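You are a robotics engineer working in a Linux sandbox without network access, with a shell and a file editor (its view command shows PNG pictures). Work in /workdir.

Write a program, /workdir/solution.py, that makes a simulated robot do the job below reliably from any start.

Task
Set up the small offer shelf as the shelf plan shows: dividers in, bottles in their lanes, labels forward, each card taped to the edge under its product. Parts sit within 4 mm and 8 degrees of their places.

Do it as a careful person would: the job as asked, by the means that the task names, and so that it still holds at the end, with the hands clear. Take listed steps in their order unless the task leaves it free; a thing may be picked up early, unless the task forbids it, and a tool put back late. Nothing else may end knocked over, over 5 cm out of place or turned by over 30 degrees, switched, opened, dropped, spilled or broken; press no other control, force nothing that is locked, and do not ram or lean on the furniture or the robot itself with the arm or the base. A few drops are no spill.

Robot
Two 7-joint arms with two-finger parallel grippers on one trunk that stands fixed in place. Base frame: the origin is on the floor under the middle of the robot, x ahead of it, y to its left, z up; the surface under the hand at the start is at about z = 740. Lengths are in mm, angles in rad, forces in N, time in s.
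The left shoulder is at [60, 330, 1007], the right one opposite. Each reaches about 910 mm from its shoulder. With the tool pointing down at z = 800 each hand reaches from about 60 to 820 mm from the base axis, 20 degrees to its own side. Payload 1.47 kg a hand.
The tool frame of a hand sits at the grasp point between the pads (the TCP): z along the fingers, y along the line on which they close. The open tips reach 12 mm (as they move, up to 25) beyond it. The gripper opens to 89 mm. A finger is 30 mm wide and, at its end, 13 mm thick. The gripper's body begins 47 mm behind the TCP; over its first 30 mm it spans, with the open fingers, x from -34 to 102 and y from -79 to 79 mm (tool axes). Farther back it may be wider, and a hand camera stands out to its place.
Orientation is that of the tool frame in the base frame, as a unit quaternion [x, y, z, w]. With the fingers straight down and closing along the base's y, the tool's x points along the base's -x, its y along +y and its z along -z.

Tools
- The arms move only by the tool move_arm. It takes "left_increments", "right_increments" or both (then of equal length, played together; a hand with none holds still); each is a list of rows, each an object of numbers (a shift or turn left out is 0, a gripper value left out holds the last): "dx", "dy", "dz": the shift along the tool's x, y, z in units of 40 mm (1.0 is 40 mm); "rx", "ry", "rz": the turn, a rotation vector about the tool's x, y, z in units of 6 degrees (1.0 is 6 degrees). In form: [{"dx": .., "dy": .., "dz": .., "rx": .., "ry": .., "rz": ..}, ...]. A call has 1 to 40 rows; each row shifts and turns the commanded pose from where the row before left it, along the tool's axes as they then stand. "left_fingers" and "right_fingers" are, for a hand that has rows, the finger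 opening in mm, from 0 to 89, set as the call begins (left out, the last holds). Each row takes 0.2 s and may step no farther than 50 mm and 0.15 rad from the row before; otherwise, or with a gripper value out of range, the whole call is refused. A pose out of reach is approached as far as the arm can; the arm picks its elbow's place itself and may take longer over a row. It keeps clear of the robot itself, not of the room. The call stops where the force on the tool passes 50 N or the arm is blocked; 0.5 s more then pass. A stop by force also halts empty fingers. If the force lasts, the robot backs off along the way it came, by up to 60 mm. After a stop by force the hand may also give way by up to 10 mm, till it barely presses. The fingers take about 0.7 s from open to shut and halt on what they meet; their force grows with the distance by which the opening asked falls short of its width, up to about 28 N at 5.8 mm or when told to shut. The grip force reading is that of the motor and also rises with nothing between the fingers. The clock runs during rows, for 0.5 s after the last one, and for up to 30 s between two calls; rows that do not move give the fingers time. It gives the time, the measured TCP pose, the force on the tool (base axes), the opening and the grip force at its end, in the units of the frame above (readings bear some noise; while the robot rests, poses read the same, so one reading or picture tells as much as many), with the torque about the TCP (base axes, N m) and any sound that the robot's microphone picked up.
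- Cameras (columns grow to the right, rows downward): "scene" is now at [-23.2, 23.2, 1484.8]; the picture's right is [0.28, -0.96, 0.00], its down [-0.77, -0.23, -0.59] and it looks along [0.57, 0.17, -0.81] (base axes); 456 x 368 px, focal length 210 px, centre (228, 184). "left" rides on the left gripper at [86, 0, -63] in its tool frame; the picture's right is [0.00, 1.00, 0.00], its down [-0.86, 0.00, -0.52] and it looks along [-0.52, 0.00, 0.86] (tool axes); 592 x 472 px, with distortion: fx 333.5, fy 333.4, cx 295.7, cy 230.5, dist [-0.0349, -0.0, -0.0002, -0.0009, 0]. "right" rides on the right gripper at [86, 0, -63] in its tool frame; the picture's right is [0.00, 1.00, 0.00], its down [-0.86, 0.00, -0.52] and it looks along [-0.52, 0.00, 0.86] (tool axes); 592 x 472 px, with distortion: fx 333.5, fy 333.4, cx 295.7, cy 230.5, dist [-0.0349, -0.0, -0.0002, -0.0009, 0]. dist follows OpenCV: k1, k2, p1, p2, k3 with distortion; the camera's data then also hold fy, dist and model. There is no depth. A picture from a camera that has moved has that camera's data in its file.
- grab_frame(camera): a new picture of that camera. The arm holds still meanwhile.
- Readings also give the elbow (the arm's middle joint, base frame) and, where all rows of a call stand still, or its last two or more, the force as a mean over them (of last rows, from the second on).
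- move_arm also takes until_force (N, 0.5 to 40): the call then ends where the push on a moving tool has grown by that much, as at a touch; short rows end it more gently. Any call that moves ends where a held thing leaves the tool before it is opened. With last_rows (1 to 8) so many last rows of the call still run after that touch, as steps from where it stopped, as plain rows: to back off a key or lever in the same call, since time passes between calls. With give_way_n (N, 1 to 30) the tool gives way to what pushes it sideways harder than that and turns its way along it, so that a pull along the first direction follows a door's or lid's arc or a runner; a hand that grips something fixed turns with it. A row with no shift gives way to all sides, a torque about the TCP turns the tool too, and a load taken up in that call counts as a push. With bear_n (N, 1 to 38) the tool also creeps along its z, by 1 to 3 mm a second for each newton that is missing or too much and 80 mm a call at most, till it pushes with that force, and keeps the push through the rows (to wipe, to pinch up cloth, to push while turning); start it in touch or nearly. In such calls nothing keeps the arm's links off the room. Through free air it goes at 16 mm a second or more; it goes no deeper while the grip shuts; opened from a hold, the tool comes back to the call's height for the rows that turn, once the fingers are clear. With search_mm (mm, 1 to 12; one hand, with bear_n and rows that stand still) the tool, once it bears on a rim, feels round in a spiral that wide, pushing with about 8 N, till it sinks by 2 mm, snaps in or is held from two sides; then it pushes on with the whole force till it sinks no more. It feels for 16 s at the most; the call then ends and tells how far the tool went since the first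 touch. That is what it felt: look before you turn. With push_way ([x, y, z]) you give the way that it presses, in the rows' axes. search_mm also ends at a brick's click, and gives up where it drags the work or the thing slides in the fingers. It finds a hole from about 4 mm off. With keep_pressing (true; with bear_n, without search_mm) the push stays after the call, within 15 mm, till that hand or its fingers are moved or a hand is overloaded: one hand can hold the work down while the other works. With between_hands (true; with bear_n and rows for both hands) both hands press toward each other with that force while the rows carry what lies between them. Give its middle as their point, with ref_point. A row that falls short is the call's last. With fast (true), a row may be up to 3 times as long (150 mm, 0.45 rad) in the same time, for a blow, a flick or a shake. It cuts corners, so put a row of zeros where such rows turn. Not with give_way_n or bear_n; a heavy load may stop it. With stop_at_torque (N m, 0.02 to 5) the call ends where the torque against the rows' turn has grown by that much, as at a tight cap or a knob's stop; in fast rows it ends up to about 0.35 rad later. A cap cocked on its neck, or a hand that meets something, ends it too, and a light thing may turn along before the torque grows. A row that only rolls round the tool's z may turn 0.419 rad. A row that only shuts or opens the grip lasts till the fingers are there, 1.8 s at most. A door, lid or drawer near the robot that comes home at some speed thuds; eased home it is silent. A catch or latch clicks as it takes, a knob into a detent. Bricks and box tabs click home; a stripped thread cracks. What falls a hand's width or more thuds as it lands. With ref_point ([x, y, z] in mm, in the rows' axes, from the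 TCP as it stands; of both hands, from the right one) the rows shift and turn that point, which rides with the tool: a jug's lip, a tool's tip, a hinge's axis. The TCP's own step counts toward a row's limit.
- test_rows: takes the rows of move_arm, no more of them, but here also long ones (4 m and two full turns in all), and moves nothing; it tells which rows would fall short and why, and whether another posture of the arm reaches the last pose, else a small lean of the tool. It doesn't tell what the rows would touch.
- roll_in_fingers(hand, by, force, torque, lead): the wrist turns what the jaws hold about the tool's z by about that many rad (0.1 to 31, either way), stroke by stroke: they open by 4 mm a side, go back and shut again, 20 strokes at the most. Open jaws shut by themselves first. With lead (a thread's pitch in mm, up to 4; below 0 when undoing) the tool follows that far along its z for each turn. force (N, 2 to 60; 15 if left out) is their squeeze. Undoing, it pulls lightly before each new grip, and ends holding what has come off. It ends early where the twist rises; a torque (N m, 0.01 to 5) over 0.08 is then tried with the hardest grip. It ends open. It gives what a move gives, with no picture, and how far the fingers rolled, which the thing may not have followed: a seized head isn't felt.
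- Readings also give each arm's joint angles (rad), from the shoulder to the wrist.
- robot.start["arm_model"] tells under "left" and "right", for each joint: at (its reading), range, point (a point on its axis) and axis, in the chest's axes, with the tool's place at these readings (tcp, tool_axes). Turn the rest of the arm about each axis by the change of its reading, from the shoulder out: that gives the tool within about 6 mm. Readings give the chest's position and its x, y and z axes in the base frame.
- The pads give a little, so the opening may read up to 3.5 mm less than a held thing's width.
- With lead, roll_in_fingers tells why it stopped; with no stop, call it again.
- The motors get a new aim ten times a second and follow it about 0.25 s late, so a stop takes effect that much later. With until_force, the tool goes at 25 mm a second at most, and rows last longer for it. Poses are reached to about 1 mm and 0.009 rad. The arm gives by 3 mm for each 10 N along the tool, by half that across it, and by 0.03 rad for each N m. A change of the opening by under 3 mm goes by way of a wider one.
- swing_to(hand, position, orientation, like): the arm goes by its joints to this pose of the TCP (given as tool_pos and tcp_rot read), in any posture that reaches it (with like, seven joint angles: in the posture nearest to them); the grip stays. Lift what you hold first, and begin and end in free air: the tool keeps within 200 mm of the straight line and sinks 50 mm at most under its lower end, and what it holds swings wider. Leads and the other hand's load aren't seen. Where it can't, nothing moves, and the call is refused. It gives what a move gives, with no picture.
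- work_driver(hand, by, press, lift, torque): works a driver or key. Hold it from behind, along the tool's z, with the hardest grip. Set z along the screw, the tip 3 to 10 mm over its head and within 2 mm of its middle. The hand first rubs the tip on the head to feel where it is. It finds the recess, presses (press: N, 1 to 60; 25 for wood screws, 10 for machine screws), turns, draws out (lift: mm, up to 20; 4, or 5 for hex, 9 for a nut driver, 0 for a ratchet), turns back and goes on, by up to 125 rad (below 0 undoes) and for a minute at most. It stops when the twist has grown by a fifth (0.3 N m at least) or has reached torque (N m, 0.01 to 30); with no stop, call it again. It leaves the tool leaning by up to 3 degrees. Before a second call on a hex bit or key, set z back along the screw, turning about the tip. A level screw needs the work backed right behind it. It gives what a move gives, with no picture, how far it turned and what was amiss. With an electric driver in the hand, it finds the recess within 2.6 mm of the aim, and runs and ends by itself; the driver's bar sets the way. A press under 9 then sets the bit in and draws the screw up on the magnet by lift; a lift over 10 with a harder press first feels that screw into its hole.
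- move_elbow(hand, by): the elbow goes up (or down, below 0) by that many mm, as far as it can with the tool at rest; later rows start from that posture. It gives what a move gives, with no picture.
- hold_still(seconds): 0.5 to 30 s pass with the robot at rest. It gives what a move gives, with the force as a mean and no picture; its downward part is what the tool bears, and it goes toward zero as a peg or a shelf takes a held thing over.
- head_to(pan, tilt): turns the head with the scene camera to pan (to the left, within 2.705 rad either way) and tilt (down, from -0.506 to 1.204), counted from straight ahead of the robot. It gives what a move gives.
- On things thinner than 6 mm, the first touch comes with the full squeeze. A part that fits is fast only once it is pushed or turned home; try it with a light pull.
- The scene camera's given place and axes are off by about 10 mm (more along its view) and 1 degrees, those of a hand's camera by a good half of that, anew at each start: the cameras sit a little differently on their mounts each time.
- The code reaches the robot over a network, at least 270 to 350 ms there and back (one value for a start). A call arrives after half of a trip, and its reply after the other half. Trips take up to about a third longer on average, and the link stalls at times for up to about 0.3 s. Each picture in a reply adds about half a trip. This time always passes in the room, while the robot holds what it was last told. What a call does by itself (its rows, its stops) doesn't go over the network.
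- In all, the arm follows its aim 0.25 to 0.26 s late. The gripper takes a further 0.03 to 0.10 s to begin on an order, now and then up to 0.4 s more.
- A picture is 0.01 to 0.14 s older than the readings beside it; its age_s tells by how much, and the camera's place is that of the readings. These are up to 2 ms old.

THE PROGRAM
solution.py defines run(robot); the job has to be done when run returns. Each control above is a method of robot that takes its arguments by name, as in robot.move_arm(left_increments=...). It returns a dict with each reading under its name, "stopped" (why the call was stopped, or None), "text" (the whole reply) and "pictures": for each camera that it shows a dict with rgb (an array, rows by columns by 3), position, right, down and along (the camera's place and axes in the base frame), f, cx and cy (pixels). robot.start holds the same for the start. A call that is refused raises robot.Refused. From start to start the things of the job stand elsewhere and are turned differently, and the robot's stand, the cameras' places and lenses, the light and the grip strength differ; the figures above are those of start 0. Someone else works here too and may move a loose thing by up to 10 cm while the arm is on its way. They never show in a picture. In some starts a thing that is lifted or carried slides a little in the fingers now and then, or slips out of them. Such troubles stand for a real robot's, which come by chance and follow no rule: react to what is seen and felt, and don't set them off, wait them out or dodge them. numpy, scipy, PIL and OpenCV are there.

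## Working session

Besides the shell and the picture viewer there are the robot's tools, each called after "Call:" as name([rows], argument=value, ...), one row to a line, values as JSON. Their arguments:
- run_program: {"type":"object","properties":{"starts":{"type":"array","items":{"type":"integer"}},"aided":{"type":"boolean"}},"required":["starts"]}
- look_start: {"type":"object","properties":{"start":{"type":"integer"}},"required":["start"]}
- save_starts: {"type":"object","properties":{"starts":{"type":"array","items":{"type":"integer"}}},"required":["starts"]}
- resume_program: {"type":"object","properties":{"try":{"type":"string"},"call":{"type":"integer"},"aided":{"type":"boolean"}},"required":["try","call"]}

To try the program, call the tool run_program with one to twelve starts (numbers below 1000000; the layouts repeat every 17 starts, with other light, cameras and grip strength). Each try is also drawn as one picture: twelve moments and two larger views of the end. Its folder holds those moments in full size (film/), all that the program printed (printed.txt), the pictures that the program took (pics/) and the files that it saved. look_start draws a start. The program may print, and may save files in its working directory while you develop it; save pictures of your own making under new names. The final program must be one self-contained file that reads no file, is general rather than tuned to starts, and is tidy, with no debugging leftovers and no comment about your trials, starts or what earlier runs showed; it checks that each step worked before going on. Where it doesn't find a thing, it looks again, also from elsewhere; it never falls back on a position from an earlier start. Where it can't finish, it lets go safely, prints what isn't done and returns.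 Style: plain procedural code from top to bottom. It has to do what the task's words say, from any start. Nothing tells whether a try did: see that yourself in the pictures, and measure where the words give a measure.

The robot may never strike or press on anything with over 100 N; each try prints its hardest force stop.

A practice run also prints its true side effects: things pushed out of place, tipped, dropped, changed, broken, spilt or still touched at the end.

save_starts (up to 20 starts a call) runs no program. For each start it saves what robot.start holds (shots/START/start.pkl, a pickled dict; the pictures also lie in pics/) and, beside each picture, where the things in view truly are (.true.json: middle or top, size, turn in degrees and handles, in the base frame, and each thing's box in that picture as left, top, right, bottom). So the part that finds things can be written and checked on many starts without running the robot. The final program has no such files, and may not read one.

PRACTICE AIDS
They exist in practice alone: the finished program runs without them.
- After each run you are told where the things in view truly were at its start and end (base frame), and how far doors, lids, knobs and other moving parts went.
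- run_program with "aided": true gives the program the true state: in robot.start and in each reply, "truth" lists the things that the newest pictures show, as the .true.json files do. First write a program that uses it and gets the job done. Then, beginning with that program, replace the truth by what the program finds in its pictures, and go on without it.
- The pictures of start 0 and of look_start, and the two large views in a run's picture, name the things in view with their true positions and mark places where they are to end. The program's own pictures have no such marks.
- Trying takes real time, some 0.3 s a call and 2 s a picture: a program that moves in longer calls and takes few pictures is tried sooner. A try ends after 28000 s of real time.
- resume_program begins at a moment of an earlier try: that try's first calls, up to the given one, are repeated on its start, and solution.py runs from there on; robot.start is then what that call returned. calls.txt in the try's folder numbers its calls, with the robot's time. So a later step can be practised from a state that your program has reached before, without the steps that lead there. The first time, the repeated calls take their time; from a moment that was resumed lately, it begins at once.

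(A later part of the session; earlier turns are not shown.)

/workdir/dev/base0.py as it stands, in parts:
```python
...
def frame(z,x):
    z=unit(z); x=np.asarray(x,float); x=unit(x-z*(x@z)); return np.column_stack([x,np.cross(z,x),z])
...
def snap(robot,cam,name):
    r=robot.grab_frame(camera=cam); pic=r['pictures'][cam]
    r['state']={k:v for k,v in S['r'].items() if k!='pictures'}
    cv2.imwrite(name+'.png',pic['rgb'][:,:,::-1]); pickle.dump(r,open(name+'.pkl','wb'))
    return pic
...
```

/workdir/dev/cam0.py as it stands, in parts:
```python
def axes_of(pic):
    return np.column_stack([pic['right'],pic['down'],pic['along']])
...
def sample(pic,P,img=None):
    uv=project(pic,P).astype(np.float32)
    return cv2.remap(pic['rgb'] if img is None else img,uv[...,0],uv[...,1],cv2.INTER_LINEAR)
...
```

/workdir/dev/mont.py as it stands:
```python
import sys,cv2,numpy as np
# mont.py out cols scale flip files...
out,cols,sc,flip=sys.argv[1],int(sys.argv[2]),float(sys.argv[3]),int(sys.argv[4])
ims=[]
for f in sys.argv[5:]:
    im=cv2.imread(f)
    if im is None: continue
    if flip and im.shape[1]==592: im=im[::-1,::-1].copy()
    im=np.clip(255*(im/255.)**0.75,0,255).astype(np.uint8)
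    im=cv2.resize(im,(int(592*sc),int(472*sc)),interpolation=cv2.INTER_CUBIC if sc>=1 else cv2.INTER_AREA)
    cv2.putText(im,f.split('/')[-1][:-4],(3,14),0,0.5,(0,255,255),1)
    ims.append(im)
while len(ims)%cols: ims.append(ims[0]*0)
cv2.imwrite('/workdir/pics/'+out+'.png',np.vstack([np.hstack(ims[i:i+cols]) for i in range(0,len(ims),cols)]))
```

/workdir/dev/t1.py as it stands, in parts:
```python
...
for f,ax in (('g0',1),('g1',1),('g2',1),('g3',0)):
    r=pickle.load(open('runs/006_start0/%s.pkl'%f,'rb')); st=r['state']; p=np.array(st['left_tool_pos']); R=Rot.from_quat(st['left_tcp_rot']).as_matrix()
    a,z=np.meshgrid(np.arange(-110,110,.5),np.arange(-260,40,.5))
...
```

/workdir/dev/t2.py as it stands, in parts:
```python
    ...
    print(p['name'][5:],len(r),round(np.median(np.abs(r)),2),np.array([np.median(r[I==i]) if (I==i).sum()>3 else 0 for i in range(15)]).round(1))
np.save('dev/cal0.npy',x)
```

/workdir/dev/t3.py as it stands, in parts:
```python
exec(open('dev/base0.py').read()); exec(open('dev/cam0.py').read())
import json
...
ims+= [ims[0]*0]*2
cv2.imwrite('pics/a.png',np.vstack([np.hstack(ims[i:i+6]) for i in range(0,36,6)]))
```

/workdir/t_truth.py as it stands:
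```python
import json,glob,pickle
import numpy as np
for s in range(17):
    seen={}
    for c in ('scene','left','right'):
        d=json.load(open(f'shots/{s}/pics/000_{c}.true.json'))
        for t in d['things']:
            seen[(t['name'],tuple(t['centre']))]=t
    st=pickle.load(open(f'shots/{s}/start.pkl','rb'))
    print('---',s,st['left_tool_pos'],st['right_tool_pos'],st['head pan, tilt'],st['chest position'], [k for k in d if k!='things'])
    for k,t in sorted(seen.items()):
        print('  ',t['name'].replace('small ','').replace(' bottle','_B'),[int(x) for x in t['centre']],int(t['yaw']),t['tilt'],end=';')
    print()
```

View /workdir/pics/scenes.png

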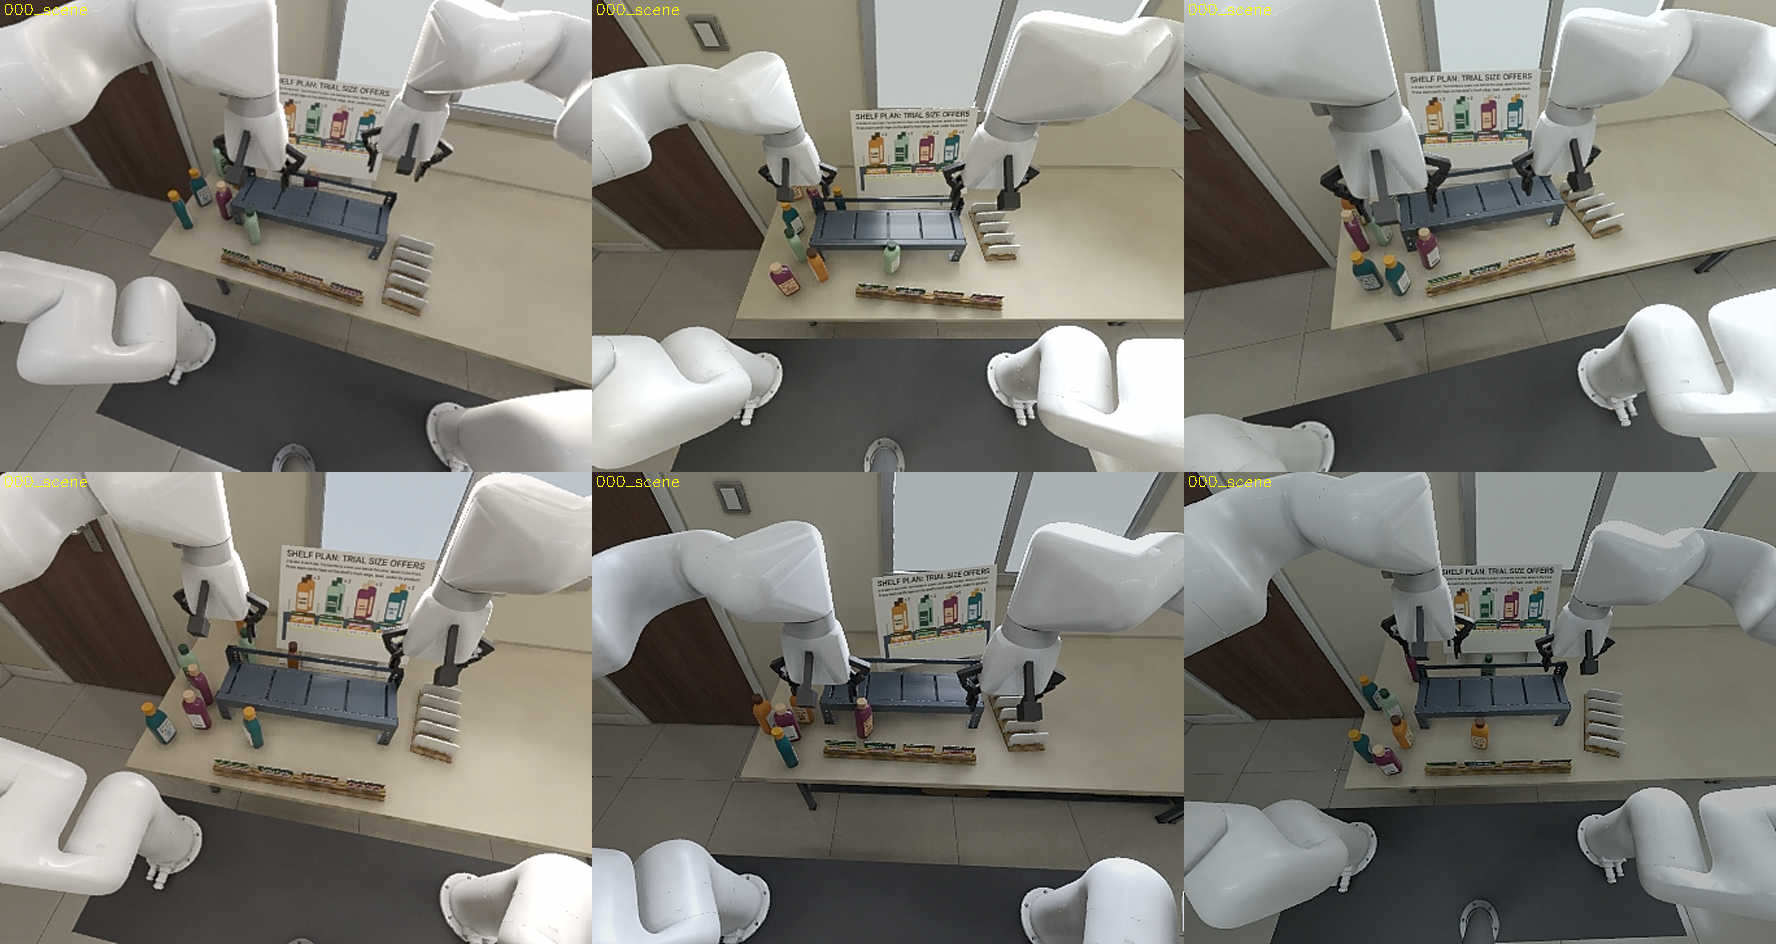

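```bash
cd /workdir && python3 t_truth.py | cut -c1-900; ls runs/002_start1 runs/002_start1/* start0/pics; cat start0/pics/000_scene.json
```

```text
--- 0 [333.7, 205.0, 1125.3] [460.3, -45.8, 1113.0] [0.286, 0.941] [-0.1, -0.2, 1006.8] ['time_s']
   bath cleaner card [317, -24, 778] -92 91;   floor wash card [321, 88, 778] -92 91;   shelf divider [344, -190, 775] -5 0;   shelf divider [393, -194, 775] -5 0;   shelf divider [443, -199, 775] -5 0;   shelf divider [493, -203, 775] -5 0;   shelf divider [543, -207, 775] -5 0;   bath cleaner_B [501, 426, 816] 168 0;   bath cleaner_B [664, 173, 816] 113 0;   floor wash_B [654, 454, 816] 163 0;   floor wash_B [776, 468, 816] -133 0;   surface cleaner_B [431, 301, 816] -151 0;   surface cleaner_B [698, 539, 816] -15 0;   toilet gel_B [419, 544, 816] 44 0;   toilet gel_B [530, 536, 816] -27 0;   surface cleaner card [328, 311, 778] -92 91;
--- 1 [421.5, 190.9, 1063.0] [341.6, -191.4, 1127.1] [0.005, 0.939] [-0.1, -0.1, 1007.1] ['time_s']
   bath cleaner card [268, -299, 778] -95 91;   floor wash card [279, -187, 778] -95 91;   shelf divider [445, -400, 775] 4 0;   shelf divider [495, -397, 775] 4 0;   shelf divider [545, -394, 775] 4 0;   shelf divider [595, -391, 775] 4 0;   shelf divider [645, -388, 775] 4 0;   bath cleaner_B [314, 299, 816] -54 0;   bath cleaner_B [651, 268, 816] -141 0;   floor wash_B [364, 212, 816] -143 0;   floor wash_B [736, 375, 816] -62 0;   surface cleaner_B [392, -19, 816] 139 0;   surface cleaner_B [438, 293, 816] 36 0;   toilet gel_B [554, 333, 816] 147 0;   toilet gel_B [625, 170, 816] 23 0;   surface cleaner card [300, 36, 778] -95 91;
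--- 2 [318.3, 36.6, 1139.0] [387.5, -253.0, 1068.3] [-0.223, 0.901] [-0.1, -0.0, 1006.9] ['time_s']
   bath cleaner card [393, -344, 778] -87 91;   floor wash card [386, -233, 778] -87 91;   shelf divider [465, -544, 775] 8 0;   shelf divider [515, -537, 775] 8 0;   shelf divider [564, -529, 775] 8 0;   shelf divider [614, -522, 775] 8 0;   shelf divider [663, -515, 775] 8 0;   bath cleaner_B [464, 23, 816] 129 0;   bath cleaner_B [576, 221, 816] -170 0;   floor wash_B [675, 231, 816] -88 0;   floor wash_B [837, 144, 816] -13 0;   surface cleaner_B [583, 155, 816] 153 0;   surface cleaner_B [750, 122, 816] -58 0;   toilet gel_B [398, 113, 816] 144 0;   toilet gel_B [427, 190, 816] -91 0;   surface cleaner card [373, -9, 778] -87 91;
--- 3 [395.0, 241.4, 1113.7] [370.7, -126.4, 1103.8] [0.194, 0.935] [-0.0, -0.1, 1007.0] ['time_s']
   bath cleaner card [269, -90, 778] -88 91;   floor wash card [266, 22, 778] -88 91;   shelf divider [424, -273, 775] -9 0;   shelf divider [473, -280, 775] -9 0;   shelf divider [523, -288, 775] -9 0;   shelf divider [572, -296, 775] -9 0;   shelf divider [622, -304, 775] -9 0;   bath cleaner_B [386, 388, 816] 94 0;   bath cleaner_B [477, 413, 816] 66 0;   floor wash_B [622, 160, 816] 12 0;   floor wash_B [785, 373, 816] -17 0;   surface cleaner_B [550, 475, 816] -66 0;   surface cleaner_B [656, 320, 816] -124 0;   toilet gel_B [328, 472, 816] -12 0;   toilet gel_B [363, 219, 816] 46 0;   surface cleaner card [260, 246, 778] -88 91;
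--- 4 [367.1, 136.8, 1102.7] [347.7, -179.9, 1108.5] [0.035, 0.841] [0.0, -0.1, 1007.0] ['time_s']
   bath cleaner card [451, -173, 778] -91 91;   floor wash card [454, -61, 778] -91 91;   shelf divider [508, -390, 775] 5 0;   shelf divider [558, -385, 775] 5 0;   shelf divider [607, -380, 775] 5 0;   shelf divider [657, -376, 775] 5 0;   shelf divider [707, -371, 775] 5 0;   bath cleaner_B [511, 330, 816] 108 0;   bath cleaner_B [539, 104, 816] -28 0;   floor wash_B [547, 408, 816] 169 0;   floor wash_B [584, 305, 816] -96 0;   surface cleaner_B [798, 199, 816] 13 0;   surface cleaner_B [881, 236, 816] -125 0;   toilet gel_B [427, 313, 816] 35 0;   toilet gel_B [870, 351, 816] -64 0;   surface cleaner card [460, 163, 778] -91 91;
--- 5 [382.9, 80.9, 1133.1] [405.6, -222.6, 1062.1] [-0.019, 0.951] [0.2, -0.0, 1007.0] ['time_s']
   bath cleaner card [266, -236, 778] -90 91;   floor wash card [267, -124, 778] -90 91;   shelf divider [328, -411, 775] -15 0;   shelf divider [377, -424, 775] -15 0;   shelf divider [425, -438, 775] -15 0;   shelf divider [473, -451, 775] -15 0;   shelf divider [521, -464, 775] -15 0;   bath cleaner_B [275, 257, 816] 102 0;   bath cleaner_B [662, 231, 816] 18 0;   floor wash_B [355, -15, 816] -104 0;   floor wash_B [370, 228, 816] -5 0;   surface cleaner_B [472, 280, 816] 130 0;   surface cleaner_B [618, -52, 816] -111 0;   toilet gel_B [324, 334, 816] 8 0;   toilet gel_B [528, 355, 816] -15 0;   surface cleaner card [268, 100, 778] -90 91;
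--- 6 [351.8, 172.4, 1116.5] [420.6, -193.6, 1063.5] [0.042, 0.909] [-0.0, 0.0, 1007.2] ['time_s']
   bath cleaner card [339, -230, 778] -89 91;   floor wash card [338, -118, 778] -89 91;   shelf divider [470, -372, 775] 17 0;   shelf divider [518, -357, 775] 17 0;   shelf divider [566, -343, 775] 17 0;   shelf divider [614, -328, 775] 17 0;   shelf divider [661, -313, 775] 17 0;   bath cleaner_B [429, 170, 816] 153 0;   bath cleaner_B [654, 346, 816] -110 0;   floor wash_B [451, -108, 816] -91 0;   floor wash_B [791, 323, 816] 40 0;   surface cleaner_B [326, 389, 816] 67 0;   surface cleaner_B [652, 54, 816] 14 0;   toilet gel_B [419, 291, 816] 139 0;   toilet gel_B [499, 322, 816] -112 0;   surface cleaner card [335, 106, 778] -89 91;
--- 7 [378.1, 101.9, 1128.0] [339.9, -194.2, 1161.8] [0.026, 0.888] [0.0, -0.0, 1007.1] ['time_s']
   bath cleaner card [382, -283, 778] -93 91;   floor wash card [388, -171, 778] -93 91;   shelf divider [495, -382, 775] -11 0;   shelf divider [544, -391, 775] -11 0;   shelf divider [593, -401, 775] -11 0;   shelf divider [642, -411, 775] -11 0;   shelf divider [691, -420, 775] -11 0;   bath cleaner_B [441, 258, 816] -101 0;   bath cleaner_B [820, 235, 816] 81 0;   floor wash_B [466, 37, 816] 112 0;   floor wash_B [590, 255, 816] 31 0;   surface cleaner_B [479, 340, 816] -50 0;   surface cleaner_B [709, -21, 816] -36 0;   toilet gel_B [366, 229, 816] -122 0;   toilet gel_B [484, 120, 816] 91 0;   surface cleaner card [400, 53, 778] -93 91;
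--- 8 [400.3, 541.4, 1067.9] [388.4, -251.0, 1102.2] [-0.192, 0.799] [-0.0, 0.0, 1007.2] ['time_s']
   bath cleaner card [456, -334, 778] -98 91;   floor wash card [471, -223, 778] -98 91;   shelf divider [490, -492, 775] -3 0;   shelf divider [540, -495, 775] -3 0;   shelf divider [590, -498, 775] -3 0;   shelf divider [640, -501, 775] -3 0;   shelf divider [690, -504, 775] -3 0;   bath cleaner_B [698, 72, 817] -25 1;   bath cleaner_B [845, 171, 816] -166 0;   floor wash_B [577, 263, 816] -180 0;   floor wash_B [600, 194, 816] 87 0;   surface cleaner_B [402, 251, 816] -80 0;   surface cleaner_B [721, 300, 816] 26 0;   toilet gel_B [461, 116, 816] 158 0;   toilet gel_B [694, 220, 816] -85 0;   surface cleaner card [502, -1, 778] -98 91;
--- 9 [369.1, 130.8, 1122.6] [361.6, -150.6, 1158.1] [0.08, 0.948] [-0.0, -0.0, 1007.1] ['time_s']
   bath cleaner card [263, -83, 778] -91 91;   floor wash card [265, 29, 778] -91 91;   shelf divider [375, -354, 775] -13 0;   shelf divider [423, -365, 775] -13 0;   shelf divider [472, -376, 775] -13 0;   shelf divider [521, -387, 775] -13 0;   shelf divider [570, -399, 775] -13 0;   bath cleaner_B [319, 390, 816] -142 0;   bath cleaner_B [685, 260, 816] 11 0;   floor wash_B [502, 329, 816] 158 0;   floor wash_B [611, 116, 816] -55 0;   surface cleaner_B [396, 90, 816] -123 0;   surface cleaner_B [578, 359, 816] -77 0;   toilet gel_B [362, 220, 816] -161 0;   toilet gel_B [401, 331, 816] -155 0;   surface cleaner card [269, 253, 778] -91 91;
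--- 10 [319.5, 25.5, 1162.6] [345.4, -307.8, 1152.1] [-0.169, 0.93] [0.0, 0.2, 1007.0] ['time_s']
   bath cleaner card [319, -333, 778] -92 91;   floor wash card [323, -221, 778] -92 91;   shelf divider [368, -472, 775] -22 0;   shelf divider [414, -491, 775] -22 0;   shelf divider [460, -510, 775] -22 0;   shelf divider [507, -528, 775] -22 0;   shelf divider [553, -547, 775] -22 0;   bath cleaner_B [482, 174, 816] -70 0;   bath cleaner_B [772, 232, 816] -139 0;   floor wash_B [356, 236, 816] 76 0;   floor wash_B [542, 258, 816] -162 0;   surface cleaner_B [581, 164, 816] -107 0;   surface cleaner_B [667, 58, 816] -72 0;   toilet gel_B [360, 130, 816] -179 0;   toilet gel_B [408, -40, 816] 114 0;   surface cleaner card [332, 3, 778] -92 91;
--- 11 [382.2, 260.9, 1082.5] [386.4, -64.4, 1077.3] [0.241, 0.946] [0.0, -0.1, 1006.9] ['time_s']
   bath cleaner card [298, -189, 778] -94 91;   floor wash card [305, -77, 778] -94 91;   shelf divider [469, -191, 775] -34 0;   shelf divider [510, -219, 775] -34 0;   shelf divider [552, -247, 775] -34 0;   shelf divider [594, -274, 775] -34 0;   shelf divider [635, -302, 775] -34 0;   bath cleaner_B [377, 253, 816] 119 0;   bath cleaner_B [380, 376, 816] 162 0;   floor wash_B [583, 383, 816] 178 0;   floor wash_B [625, 90, 816] -123 0;   surface cleaner_B [285, 446, 816] 103 0;   surface cleaner_B [404, 464, 816] 48 0;   toilet gel_B [510, 421, 816] -105 0;   toilet gel_B [629, 449, 816] -138 0;   surface cleaner card [319, 146, 778] -94 91;
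--- 12 [364.9, 142.0, 1134.7] [338.6, -196.8, 1132.3] [0.079, 0.911] [0.1, 0.0, 1006.9] ['time_s']
   bath cleaner card [319, -185, 778] -93 91;   floor wash card [325, -74, 778] -93 91;   shelf divider [372, -362, 775] 8 0;   shelf divider [421, -355, 775] 8 0;   shelf divider [471, -348, 775] 8 0;   shelf divider [520, -341, 775] 8 0;   shelf divider [570, -334, 775] 8 0;   bath cleaner_B [311, 412, 816] 141 0;   bath cleaner_B [313, 296, 816] 138 0;   floor wash_B [395, 113, 816] -91 0;   floor wash_B [639, -14, 816] -166 0;   surface cleaner_B [493, 271, 816] 13 0;   surface cleaner_B [670, 266, 816] -129 0;   toilet gel_B [436, 375, 816] -28 0;   toilet gel_B [603, 374, 816] 106 0;   surface cleaner card [337, 150, 778] -93 91;
--- 13 [352.6, 170.8, 1129.2] [381.9, -86.3, 1141.4] [0.127, 0.935] [-0.1, 0.0, 1006.8] ['time_s']
   bath cleaner card [289, -80, 778] -89 91;   floor wash card [287, 32, 778] -89 91;   shelf divider [294, -216, 775] -32 0;   shelf divider [336, -242, 775] -32 0;   shelf divider [379, -269, 775] -32 0;   shelf divider [421, -295, 775] -32 0;   shelf divider [464, -322, 775] -32 0;   bath cleaner_B [385, 211, 816] 176 0;   bath cleaner_B [439, 418, 816] 40 0;   floor wash_B [589, 208, 817] 98 0;   floor wash_B [661, 444, 816] -141 0;   surface cleaner_B [340, 369, 816] 94 0;   surface cleaner_B [559, 412, 816] -91 0;   toilet gel_B [270, 368, 816] 134 0;   toilet gel_B [675, 287, 816] -162 0;   surface cleaner card [281, 256, 778] -89 91;
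--- 14 [382.8, 82.9, 1153.2] [377.6, -267.1, 1063.9] [-0.169, 0.918] [-0.0, 0.1, 1006.9] ['time_s']
   bath cleaner card [339, -300, 778] -94 91;   floor wash card [347, -188, 778] -94 91;   shelf divider [494, -513, 775] 11 0;   shelf divider [543, -503, 775] 11 0;   shelf divider [592, -493, 775] 11 0;   shelf divider [641, -483, 775] 11 0;   shelf divider [690, -473, 775] 11 0;   bath cleaner_B [430, 155, 816] -80 0;   bath cleaner_B [433, 72, 816] -58 0;   floor wash_B [427, 249, 816] -23 0;   floor wash_B [549, 212, 816] 169 0;   surface cleaner_B [620, 279, 816] 0 0;   surface cleaner_B [678, 92, 816] 78 0;   toilet gel_B [443, -97, 816] -13 0;   toilet gel_B [684, 253, 816] 93 0;   surface cleaner card [363, 35, 778] -94 91;
--- 15 [352.0, 171.5, 1098.4] [357.9, -158.8, 1108.4] [-0.028, 0.922] [-0.0, 0.2, 1007.2] ['time_s']
   bath cleaner card [363, -180, 778] -93 91;   floor wash card [369, -68, 778] -93 91;   shelf divider [425, -432, 775] 22 0;   shelf divider [471, -413, 775] 22 0;   shelf divider [517, -394, 775] 22 0;   shelf divider [564, -375, 775] 22 0;   shelf divider [610, -356, 775] 22 0;   bath cleaner_B [444, 321, 816] -163 0;   bath cleaner_B [725, 236, 816] 168 0;   floor wash_B [458, 427, 816] 176 0;   floor wash_B [475, 93, 816] 49 0;   surface cleaner_B [343, 274, 816] 53 0;   surface cleaner_B [380, 405, 816] -22 0;   toilet gel_B [532, 342, 816] -146 0;   toilet gel_B [671, 392, 816] 46 0;   surface cleaner card [380, 155, 778] -93 91;
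--- 16 [390.9, 247.8, 1105.0] [386.5, -562.2, 1091.0] [0.175, 0.888] [0.0, -0.0, 1007.0] ['time_s']
   bath cleaner card [361, -108, 778] -96 91;   floor wash card [373, 4, 778] -96 91;   shelf divider [582, -267, 775] -1 0;   shelf divider [632, -267, 775] -1 0;   shelf divider [682, -268, 775] -1 0;   shelf divider [732, -268, 775] -1 0;   shelf divider [782, -269, 775] -1 0;   bath cleaner_B [701, 340, 816] -151 0;   bath cleaner_B [714, 216, 816] -115 0;   floor wash_B [417, 369, 816] 96 0;   floor wash_B [769, 500, 816] 158 0;   surface cleaner_B [493, 218, 816] 84 0;   surface cleaner_B [811, 415, 816] 53 0;   toilet gel_B [454, 447, 816] 109 0;   toilet gel_B [551, 406, 816] -3 0;   surface cleaner card [396, 227, 778] -96 91;
runs/002_start1:
pics

runs/002_start1/pics:
000_left.json
000_left.png
000_right.json
000_right.png
000_scene.json
000_scene.png

start0/pics:
000_left.json
000_left.png
000_right.json
000_right.png
000_scene.json
000_scene.png
{"position": [-23.2, 23.2, 1484.8], "right": [0.2824, -0.9593, 0.0], "down": [-0.7749, -0.2281, -0.5894], "along": [0.5654, 0.1665, -0.8078], "f": 210.1, "cx": 228.0, "cy": 184.0, "age_s": 0.05}
```

View /workdir/start0/pics/000_scene.png

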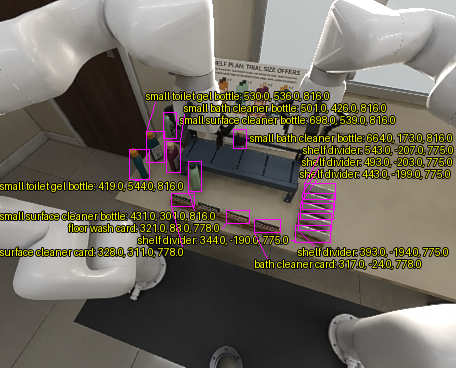

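```bash
cd /workdir && ls runs/011_start0 runs/011_start0/film runs/011_start0/pics | head -80; ls pics; nproc; free -m
```

```text
runs/011_start0:
calls.txt
d4.pkl
d4.png
d5.pkl
d5.png
film
film.png
o0.pkl
o0.png
o3.pkl
o3.png
o4.pkl
o4.png
o5.pkl
o5.png
o6.pkl
o6.png
pics
printed.txt
solution.py

runs/011_start0/film:
00_0s.png
01_9s.png
02_23s.png
03_28s.png
04_38s.png
05_45s.png
06_56s.png
07_62s.png
08_68s.png
09_74s.png
10_102s.png
11_102s.png

runs/011_start0/pics:
000_left.json
000_left.png
000_right.json
000_right.png
000_scene.json
000_scene.png
016_left.json
016_left.png
026_left.json
026_left.png
040_right.json
040_right.png
041_left.json
041_left.png
045_right.json
045_right.png
046_left.json
046_left.png
049_left.json
049_left.png
a.png
b.png
scene_m0.png
scene_m1.png
scenes.png
2
               total        used        free      shared  buff/cache   available
Mem:            3991         284        3620          13         304        3707
Swap:              0           0           0
```

View /workdir/runs/011_start0/film.png

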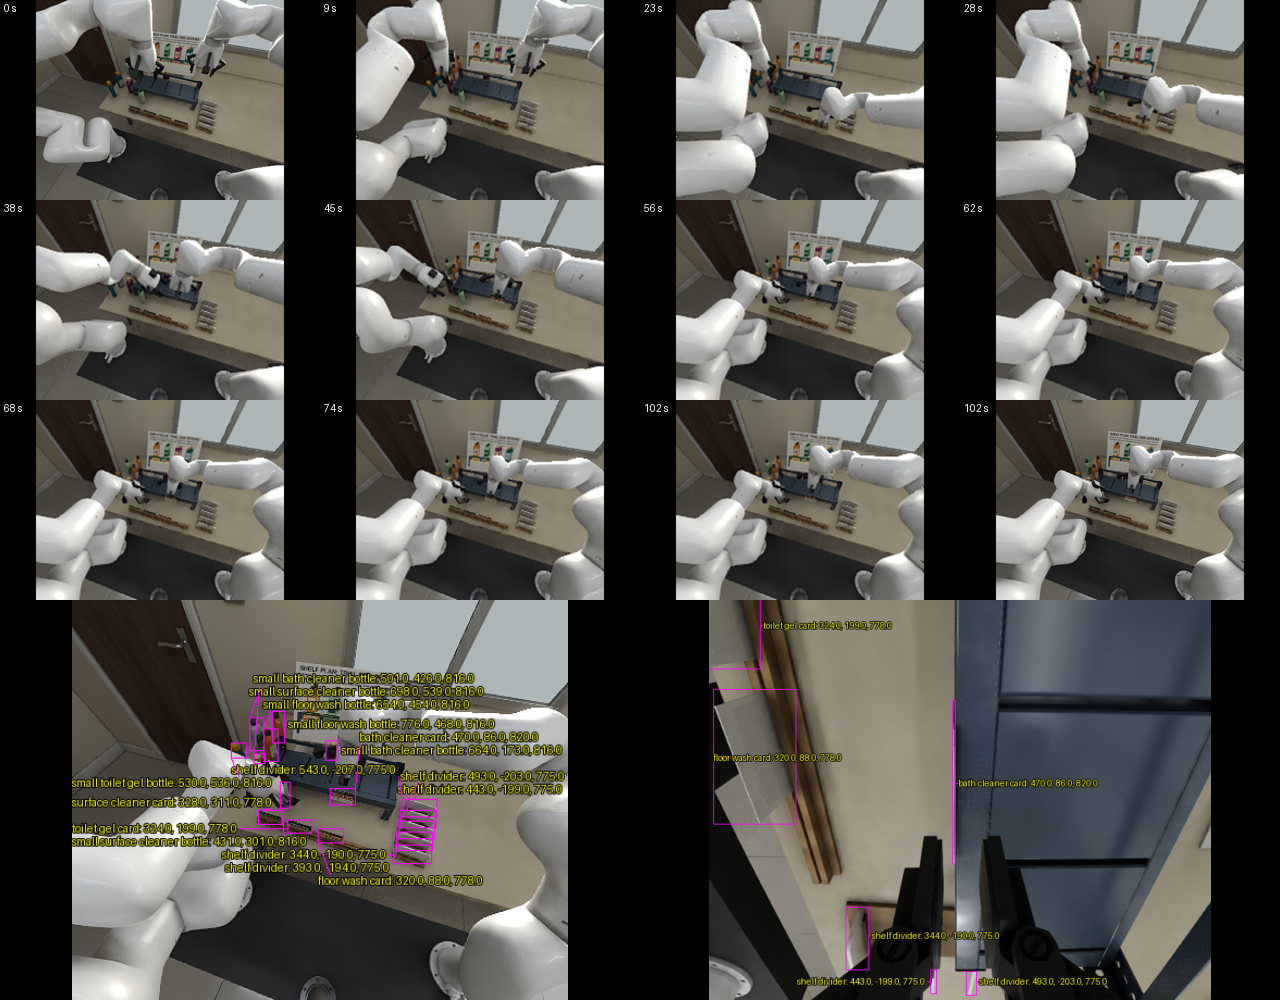

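```bash
cd /workdir && python3 - <<'E'
exec(open('dev/base0.py').read()); exec(open('dev/cam0.py').read())
x=np.load('dev/cal0.npy')
def corrected(p,m):
    A=axes_of(p); A2=A@Rot.from_rotvec(m[3:6]/300).as_matrix(); q=dict(p)
    q.update(position=p['position']+A@m[:3],right=A2[:,0],down=A2[:,1],along=A2[:,2]); return q
rows=[]
for k,yaw in enumerate([-151,168,-27,163]):
    ims=[]
    for a in (0,45,90,135,180,225):
        r=pickle.load(open('runs/012_start0/b%d_%03d.pkl'%(k,a),'rb')); p=corrected(r['pictures']['right'],x[7:14])
        t=np.array(r['state']['left_tool_pos'])
        X,Z=np.meshgrid(np.arange(-36,36,.5),np.arange(160,-6,-.5))
        P=np.stack([t[0]+X,t[1]+0*X,t[2]-156+Z],-1)
        im=sample(p,P); im=np.clip(255*(im/255.)**.7,0,255).astype(np.uint8)
        for z in range(0,160,20): cv2.line(im,(0,int((160-z)*2)),(8,int((160-z)*2)),(255,0,0),1)
        cv2.putText(im,str((yaw+a-90+180)%360-180),(2,12),0,.45,(255,255,0),1)
        ims.append(im)
    rows.append(np.hstack(ims))
cv2.imwrite('pics/a.png',np.vstack([np.hstack(rows[:2]),np.hstack(rows[2:])])[:,:,::-1])
E
python3 dev/mont.py b 4 0.75 0 runs/012_start0/b{0,1,2,3}_a.png runs/012_start0/b{0,1,2,3}_c.png
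```

```text
(no output)
```

View /workdir/pics/a.png

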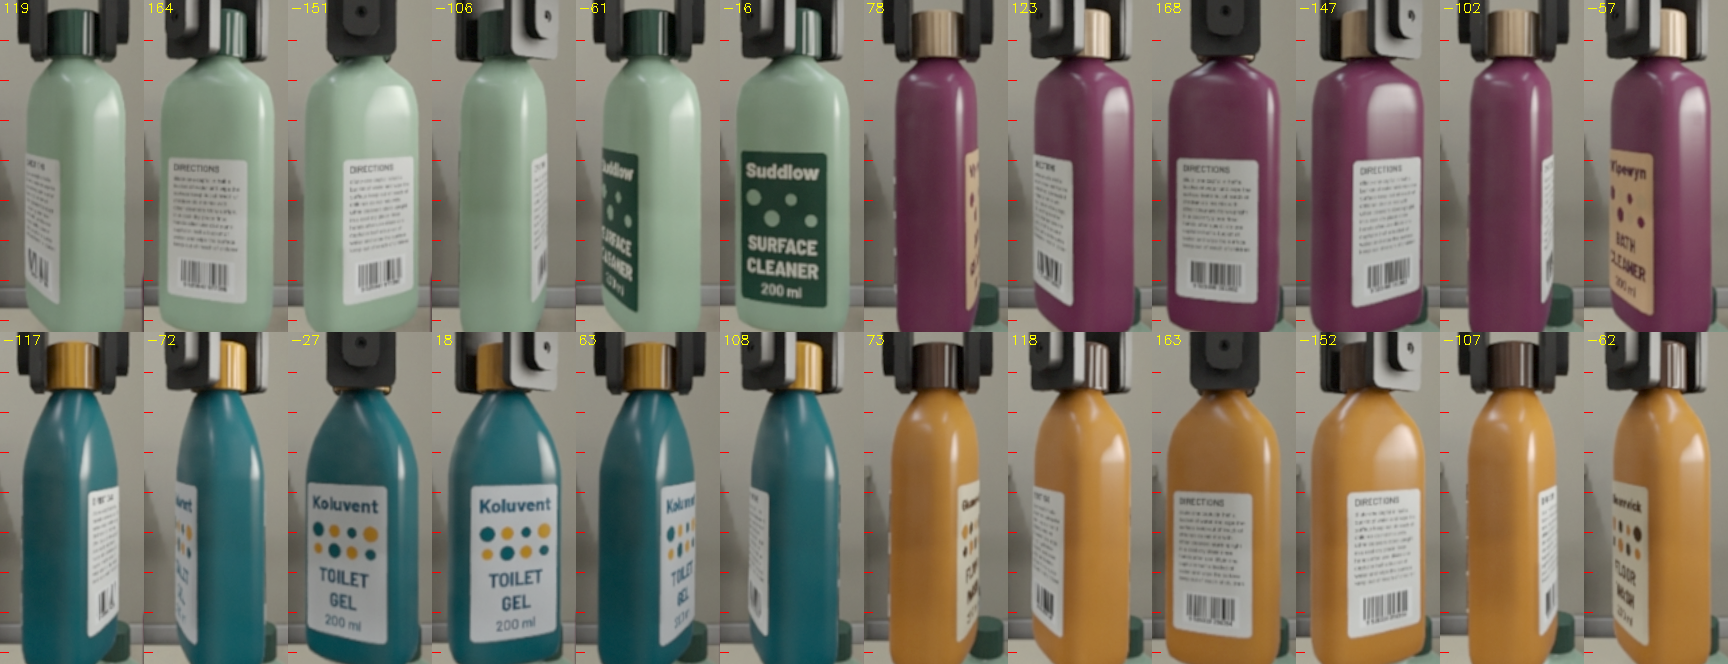

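View /workdir/pics/b.png

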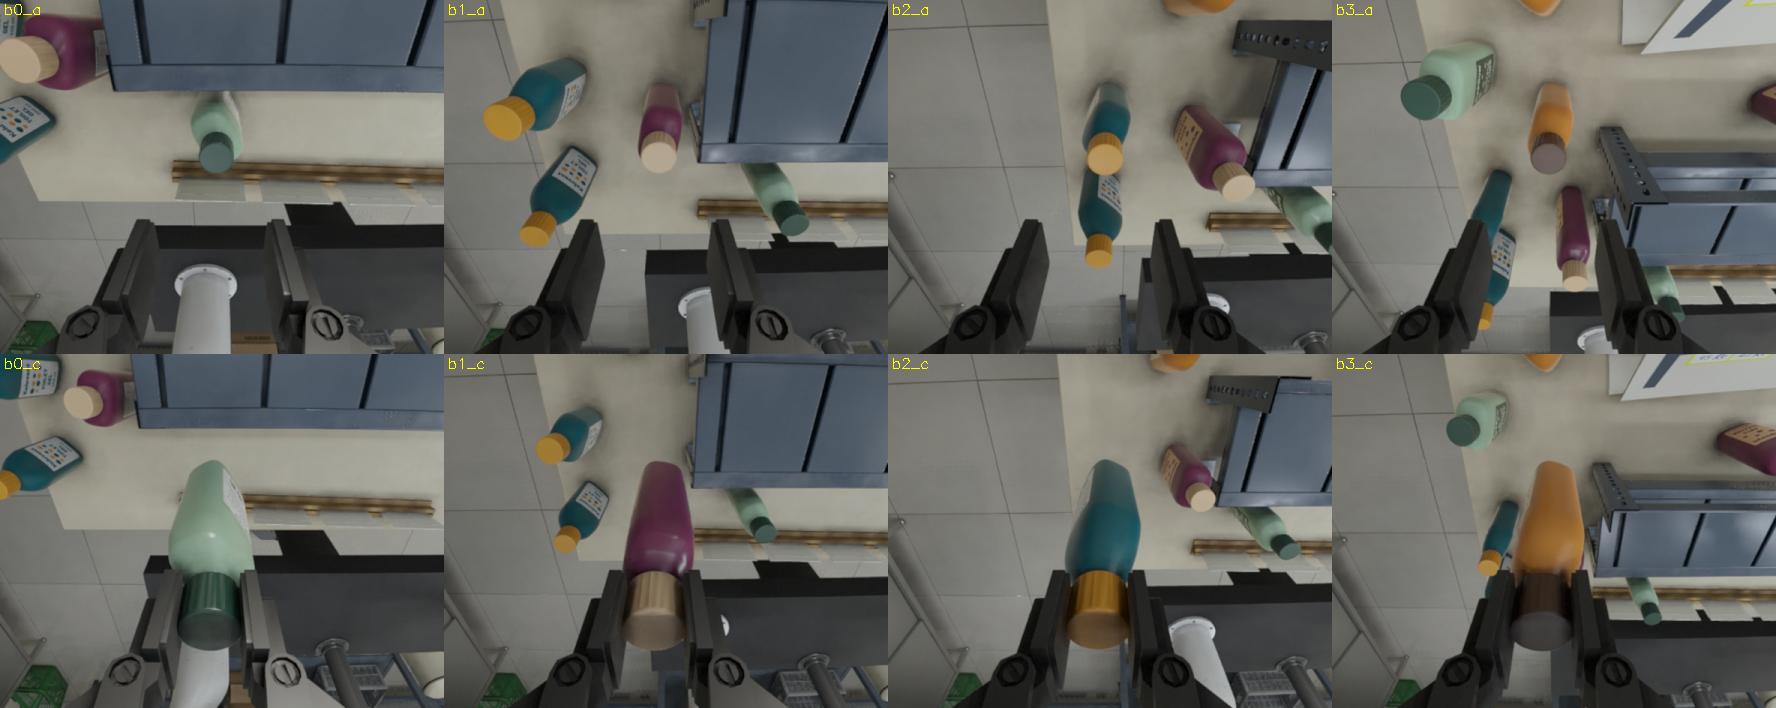

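```bash
mkdir -p /workdir/src && cd /workdir/src && cat > a_base.py <<'E'
"""Sets up the offer shelf: dividers into the slots, bottles into the lanes, cards onto the edge.

Lengths are in mm. A pose is a 4 x 4 matrix in the base frame. The shelf's frame lies in the middle
of the deck's front edge, with x to the back, y to the left and z up. A thing's frame has the same
axes once the thing is in its place; it lies in a bottle's foot and in a plate's top edge.
"""
import itertools
from types import SimpleNamespace

import cv2
import numpy as np
from scipy.ndimage import gaussian_filter1d
from scipy.optimize import least_squares
from scipy.spatial.transform import Rotation

HANDS = ("left", "right")
SIDE = {"left": 1, "right": -1}
OTHER = {"left": "right", "right": "left"}
PRODUCTS = ("floor wash", "surface cleaner", "bath cleaner", "toilet gel")

TABLE_Z = 740.0
DECK_HEIGHT = 104.4
DECK_DEPTH, DECK_HALF, EDGE_DROP = 148.9, 238.0, 35.0
PITCH, SLOT_X = 108.0, 78.0

world = SimpleNamespace()


# ---------------------------------------------------------------- geometry

def unit(vector):
    return np.asarray(vector, float) / np.linalg.norm(vector)


def wrap(angle):
    return (angle + np.pi) % (2 * np.pi) - np.pi


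def shift(x, y, z):
    pose = np.eye(4)
    pose[:3, 3] = x, y, z
    return pose


def turn(x, y, z):
    pose = np.eye(4)
    pose[:3, :3] = cv2.Rodrigues(np.array([x, y, z], float))[0]
    return pose


def upright(x, y, z, yaw):
    return shift(x, y, z) @ turn(0, 0, yaw)


def inverse(pose):
    return np.linalg.inv(pose)


def apply(pose, points):
    return np.asarray(points, float) @ pose[:3, :3].T + pose[:3, 3]


def rotation_vector(pose):
    return Rotation.from_matrix(pose[:3, :3]).as_rotvec()


def yaw_of(pose):
    return np.arctan2(pose[1, 0] - pose[0, 1], pose[0, 0] + pose[1, 1])


def tilt_of(pose):
    return np.arccos(np.clip(pose[2, 2], -1, 1))


def distance(first, second):
    return np.linalg.norm(first[:3, 3] - second[:3, 3])


def angle_between(first, second):
    return np.linalg.norm(rotation_vector(inverse(first) @ second))


def grid(*axes):
    return np.stack(np.meshgrid(*axes, indexing="ij"), -1).reshape(-1, len(axes)).astype(float)


DOWN = turn(np.pi, 0, 0)


E
cat > b_arm.py <<'E'
# ---------------------------------------------------------------- the arms' reach

def load_arms(start):
    chest = np.eye(4)
    chest[:3, :3], chest[:3, 3] = np.transpose(start["chest axes"]), start["chest position"]
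    world.arm = {}
    for hand in HANDS:
        model = start["arm_model"][hand]
        axes = np.array([unit(chest[:3, :3] @ axis) for axis in model["axis"]])
        tool = turn(*Rotation.from_matrix(chest[:3, :3] @ np.transpose(model["tool_axes"])).as_rotvec())
        tool[:3, 3] = apply(chest, model["tcp"])
        points = apply(chest, model["point"])
        cross = np.array([np.cross(np.eye(3), axis) for axis in axes])
        world.arm[hand] = SimpleNamespace(
            zero=np.array(model["at"]), limits=np.transpose(model["range"]), points=points, axes=axes,
            cross=cross, cross2=cross @ cross, tool=tool, shoulder=points[0])


def forward(hand, joints):
    """The tool's pose, and a point on each joint's axis with that axis."""
    arm = world.arm[hand]
    angles = (joints - arm.zero)[:, None, None]
    turns = np.eye(3) + np.sin(angles) * arm.cross + (1 - np.cos(angles)) * arm.cross2
    links = np.tile(np.eye(4), (7, 1, 1))
    links[:, :3, :3], links[:, :3, 3] = turns, arm.points - (turns @ arm.points[..., None])[..., 0]
    for i in range(1, 7):
        links[i] = links[i - 1] @ links[i]
    points = (links[:, :3, :3] @ arm.points[..., None])[..., 0] + links[:, :3, 3]
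    return links[6] @ arm.tool, points, (links[:, :3, :3] @ arm.axes[..., None])[..., 0]


def solve_joints(hand, pose, joints, spare=0.06):
    """The joints nearest to the given ones that reach the pose, or None."""
    low, high = world.arm[hand].limits
    for _ in range(25):
        tool, points, axes = forward(hand, joints)
        miss = np.concatenate([pose[:3, 3] - tool[:3, 3], 200 * cv2.Rodrigues(pose[:3, :3] @ tool[:3, :3].T)[0][:, 0]])
        if miss @ miss < 0.25:
            return joints if np.all((joints > low + spare) & (joints < high - spare)) else None
        jacobian = np.vstack([np.cross(axes, tool[:3, 3] - points).T, 200 * axes.T])
        step = jacobian.T @ np.linalg.solve(jacobian @ jacobian.T + 25 * np.eye(6), miss)
        joints = joints + step * min(1, 0.35 / np.abs(step).max())
    return None


def bearing(hand, point):
    way = point - world.arm[hand].shoulder
    return np.arctan2(way[1], way[0])


def lean_and_roll(hand, pose):
    """The tool's lean from straight down, and its roll from the camera facing away from the shoulder."""
    axis = np.array([pose[1, 2], -pose[0, 2], 0])
    size = np.linalg.norm(axis)
    lean = axis / max(size, 1e-9) * np.arctan2(size, -pose[2, 2])
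    side = turn(*-lean)[:3, :3] @ pose[:3, 0]
    return lean, wrap(np.arctan2(side[1], side[0]) - bearing(hand, pose[:3, 3] - 200 * pose[:3, 2]))


def stretch(hand, pose):
    """How far the wrist is from the shoulder; the straight arm spans 649 mm."""
    way = pose[:3, 3] - 247 * pose[:3, 2] - world.arm[hand].shoulder
    along = way @ pose[:3, 2]
    return np.hypot(along, np.sqrt(max(way @ way - along ** 2, 0)) - 76)


def easy_joints(hand, pose):
    """The joints that reach the pose with the elbow up, well within their ranges, or None."""
    roll = lean_and_roll(hand, pose)[1]
    if not 190 < stretch(hand, pose) < 644 or abs(roll) > 2.75:
        return None
    guess = [-SIDE[hand] * bearing(hand, pose[:3, 3] - 200 * pose[:3, 2]), 0.2, 0, 1.6, 0, 1.3, SIDE[hand] * roll]
    joints = solve_joints(hand, pose, np.array(guess), spare=0.25)
    return joints if joints is not None and 0.3 < joints[5] < 2.7 and abs(joints[4]) < 1.7 else None


def between(hand, start, goal, step=40.0):
    """Poses along the straight line, rolling the way round that the last joint allows."""
    (lean0, roll0), (lean1, roll1) = lean_and_roll(hand, start), lean_and_roll(hand, goal)
    yaw0 = roll0 + bearing(hand, start[:3, 3] - 200 * start[:3, 2])
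    yaw1 = roll1 + bearing(hand, goal[:3, 3] - 200 * goal[:3, 2])
    if abs(wrap(yaw1 - yaw0)) < 0.3:
        yaw1 = yaw0 + wrap(yaw1 - yaw0)
    count = int(max(distance(start, goal) / step, (np.linalg.norm(lean1 - lean0) + abs(yaw1 - yaw0)) / 0.13)) + 1
    return [shift(*(start[:3, 3] * (1 - t) + goal[:3, 3] * t)) @ turn(*(lean0 * (1 - t) + lean1 * t))
            @ turn(0, 0, yaw0 * (1 - t) + yaw1 * t) @ DOWN for t in np.arange(1, count + 1) / count]


def follow(hand, poses, joints):
    """The joints that the arm goes through along the poses, or None where it cannot follow."""
    track = []
    for pose in poses:
        after = solve_joints(hand, pose, joints) if stretch(hand, pose) < 647 else None
        if after is None or np.abs(after - joints).max() > 0.45:
            return None
        joints = after
        track.append(joints)
    return track


E
cd /workdir && cat > /tmp/t.py <<'E'
import pickle,time
exec(open('src/a_base.py').read()+open('src/b_arm.py').read())
np.set_printoptions(precision=2,suppress=True,linewidth=150)
s=pickle.load(open('shots/0/start.pkl','rb')); load_arms(s)
for h in HANDS:
    T,P,W=forward(h,np.array(s[h+'_joint angles'])); print(T[:3,3],s[h+'_tool_pos'],stretch(h,T),np.linalg.norm(P[4]-P[0]))
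    print(world.arm[h].limits)
t=time.time()
for h in HANDS:
  for x,y,z,yaw,lean in [(400,0,900,0,0),(600,100,900,90,0),(770,330,802,0,0),(775,330,802,90,0),(780,330,802,0,0),(881,236,896,0,35),(300,330,1100,140,0),(300,0,830,-90,0),(300,0,830,90,0),(500,0,1100,0,60)]:
    T=shift(x,y*SIDE[h],z)@turn(0,-np.radians(lean),0)@turn(0,0,np.radians(yaw))@DOWN
    print(h,x,y,z,yaw,lean,round(stretch(h,T)),easy_joints(h,T))
print(time.time()-t)
E
python3 /tmp/t.py; grep -h -i "refused" runs/*/printed.txt | cut -c1-400 | head; grep -h swing runs/*/printed.txt | head -20
```

```text
[ 333.28  204.71 1125.49] [333.7, 205.0, 1125.3] 429.24356398855235 431.02384089243816
[[-3.05 -2.02 -3.05 -0.05 -3.05 -1.66 -3.05]
 [ 3.05  2.06  3.05  3.16  3.05  3.11  3.05]]
[ 460.76  -46.5  1113.5 ] [460.3, -45.8, 1113.0] 544.8402274691506 544.7459298324749
[[-3.05 -2.02 -3.05 -0.05 -3.05 -1.66 -3.05]
 [ 3.05  2.06  3.05  3.16  3.05  3.11  3.05]]
left 400 0 900 0 0 422 [ 0.77  0.09 -0.    2.13 -0.    0.92  0.77]
left 600 100 900 90 0 530 [ 0.4   0.45 -0.    1.64 -0.    1.06  1.97]
left 770 330 802 0 0 636 [-0.    1.1  -0.    0.81  0.    1.22 -0.  ]
left 775 330 802 90 0 640 [-0.    1.15 -0.    0.72  0.    1.26  1.57]
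left 780 330 802 0 0 645 None
left 881 236 896 0 35 625 [ 0.15  1.02 -0.04  0.94 -0.08  0.57  0.19]
left 300 330 1100 140 0 378 [-0.   -0.8  -0.    2.31 -0.    1.63  2.44]
left 300 0 830 -90 0 339 [ 0.94  0.02  0.    2.45 -0.    0.66 -0.63]
left 300 0 830 90 0 339 [ 0.94  0.02  0.    2.45 -0.    0.66  2.51]
left 500 0 1100 0 60 381 [ 0.82 -0.18  0.02  2.19 -1.26  0.74  1.66]
right 400 0 900 0 0 422 [ 0.77  0.09  0.    2.13 -0.    0.92  0.77]
right 600 100 900 90 0 530 [ 0.4   0.45 -0.    1.63 -0.    1.06 -1.17]
right 770 330 802 0 0 636 [ 0.    1.1  -0.    0.82  0.    1.22  0.  ]
right 775 330 802 90 0 640 [ 0.    1.15 -0.    0.72  0.    1.27 -1.57]
right 780 330 802 0 0 645 None
right 881 236 896 0 35 625 [ 0.15  1.02 -0.04  0.94 -0.08  0.57  0.19]
right 300 330 1100 140 0 378 [ 0.   -0.8   0.    2.31  0.    1.63 -2.44]
right 300 0 830 -90 0 340 [ 0.94  0.03  0.    2.45 -0.    0.67  2.51]
right 300 0 830 90 0 340 [ 0.94  0.03  0.    2.45 -0.    0.67 -0.63]
right 500 0 1100 0 60 381 [ 0.82 -0.18  0.02  2.19 -1.26  0.74  1.66]
0.016243934631347656
refused [338.8  90.  884.9] it found no way there; nothing moved
refused [ 359.    90.  1001.6] it found no way there; nothing moved
refused [410.4 170.  830. ] it found no way there; nothing moved
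refused [581.  -20.  921.6] it found no way there; nothing moved
left swing [ 400  205 1125] err [-0.4  0.3  0. ] [-0.988, -0.744, 0.84, 1.918, 0.536, 1.744, -0.197] None t 6.0
left swing [ 576.6  150.  1077.1] err [-0.4 -0.7 -0.5] [0.894, -0.171, -0.468, 2.108, -0.504, 0.679, -2.421] None t 9.5
left swing [ 567.4  150.  1004.5] err [-0.2  0.1 -0.5] [-0.112, 0.85, 0.852, 0.878, -0.347, 2.023, -2.574] None t 12.8
left swing [292.3 150.  896.7] err [-0.4  0.  -0.1] [0.862, -0.611, -0.159, 2.81, -0.22, 0.867, -2.278] None t 16.6
left swing [316.6 303.7 855.1] err [ 0.1 -0.5 -0.3] [0.606, -0.852, -0.55, 3.032, -0.731, 0.834, -2.475] None t 19.0
left swing [428.9 110.6 941.7] err [-0.6 -1.1  0.1] [0.946, -0.119, -0.232, 2.276, -0.466, 1.019, -2.204] None t 21.6
left swing [ 573.1  150.  1077.2] err [-0.1 -0.6 -0.6] [0.813, -0.25, -0.415, 2.285, -1.089, 0.438, -1.906] None t 4.7
left swing [415.9 100.  994.6] err [-0.2  0.2 -0.2] [0.19, 0.445, 0.264, 1.457, 0.23, 1.962, -2.662] None t 8.1
left swing [ 334  300 1125] err [-0.1 -0.1 -0.3] [0.833, -0.756, -0.421, 2.143, -0.286, 1.705, -2.662] None t 13.9
right swing [ 328.5 -183.4  859.4] err [-0.6 -0.2 -0.1] [0.787, -0.51, -0.211, 2.882, -0.51, 0.672, -2.168] None t 15.9
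right swing [ 481.  -200.   901.6] err [0.  0.6 0.1] [0.084, 0.405, 0.18, 1.696, 0.065, 1.569, -2.892] None t 19.0
right swing [ 480.  -225.8  937.4] err [-0.1 -0.2  0.3] [0.052, 0.382, -0.106, 1.717, -2.625, -1.121, -1.862] None t 24.5
```

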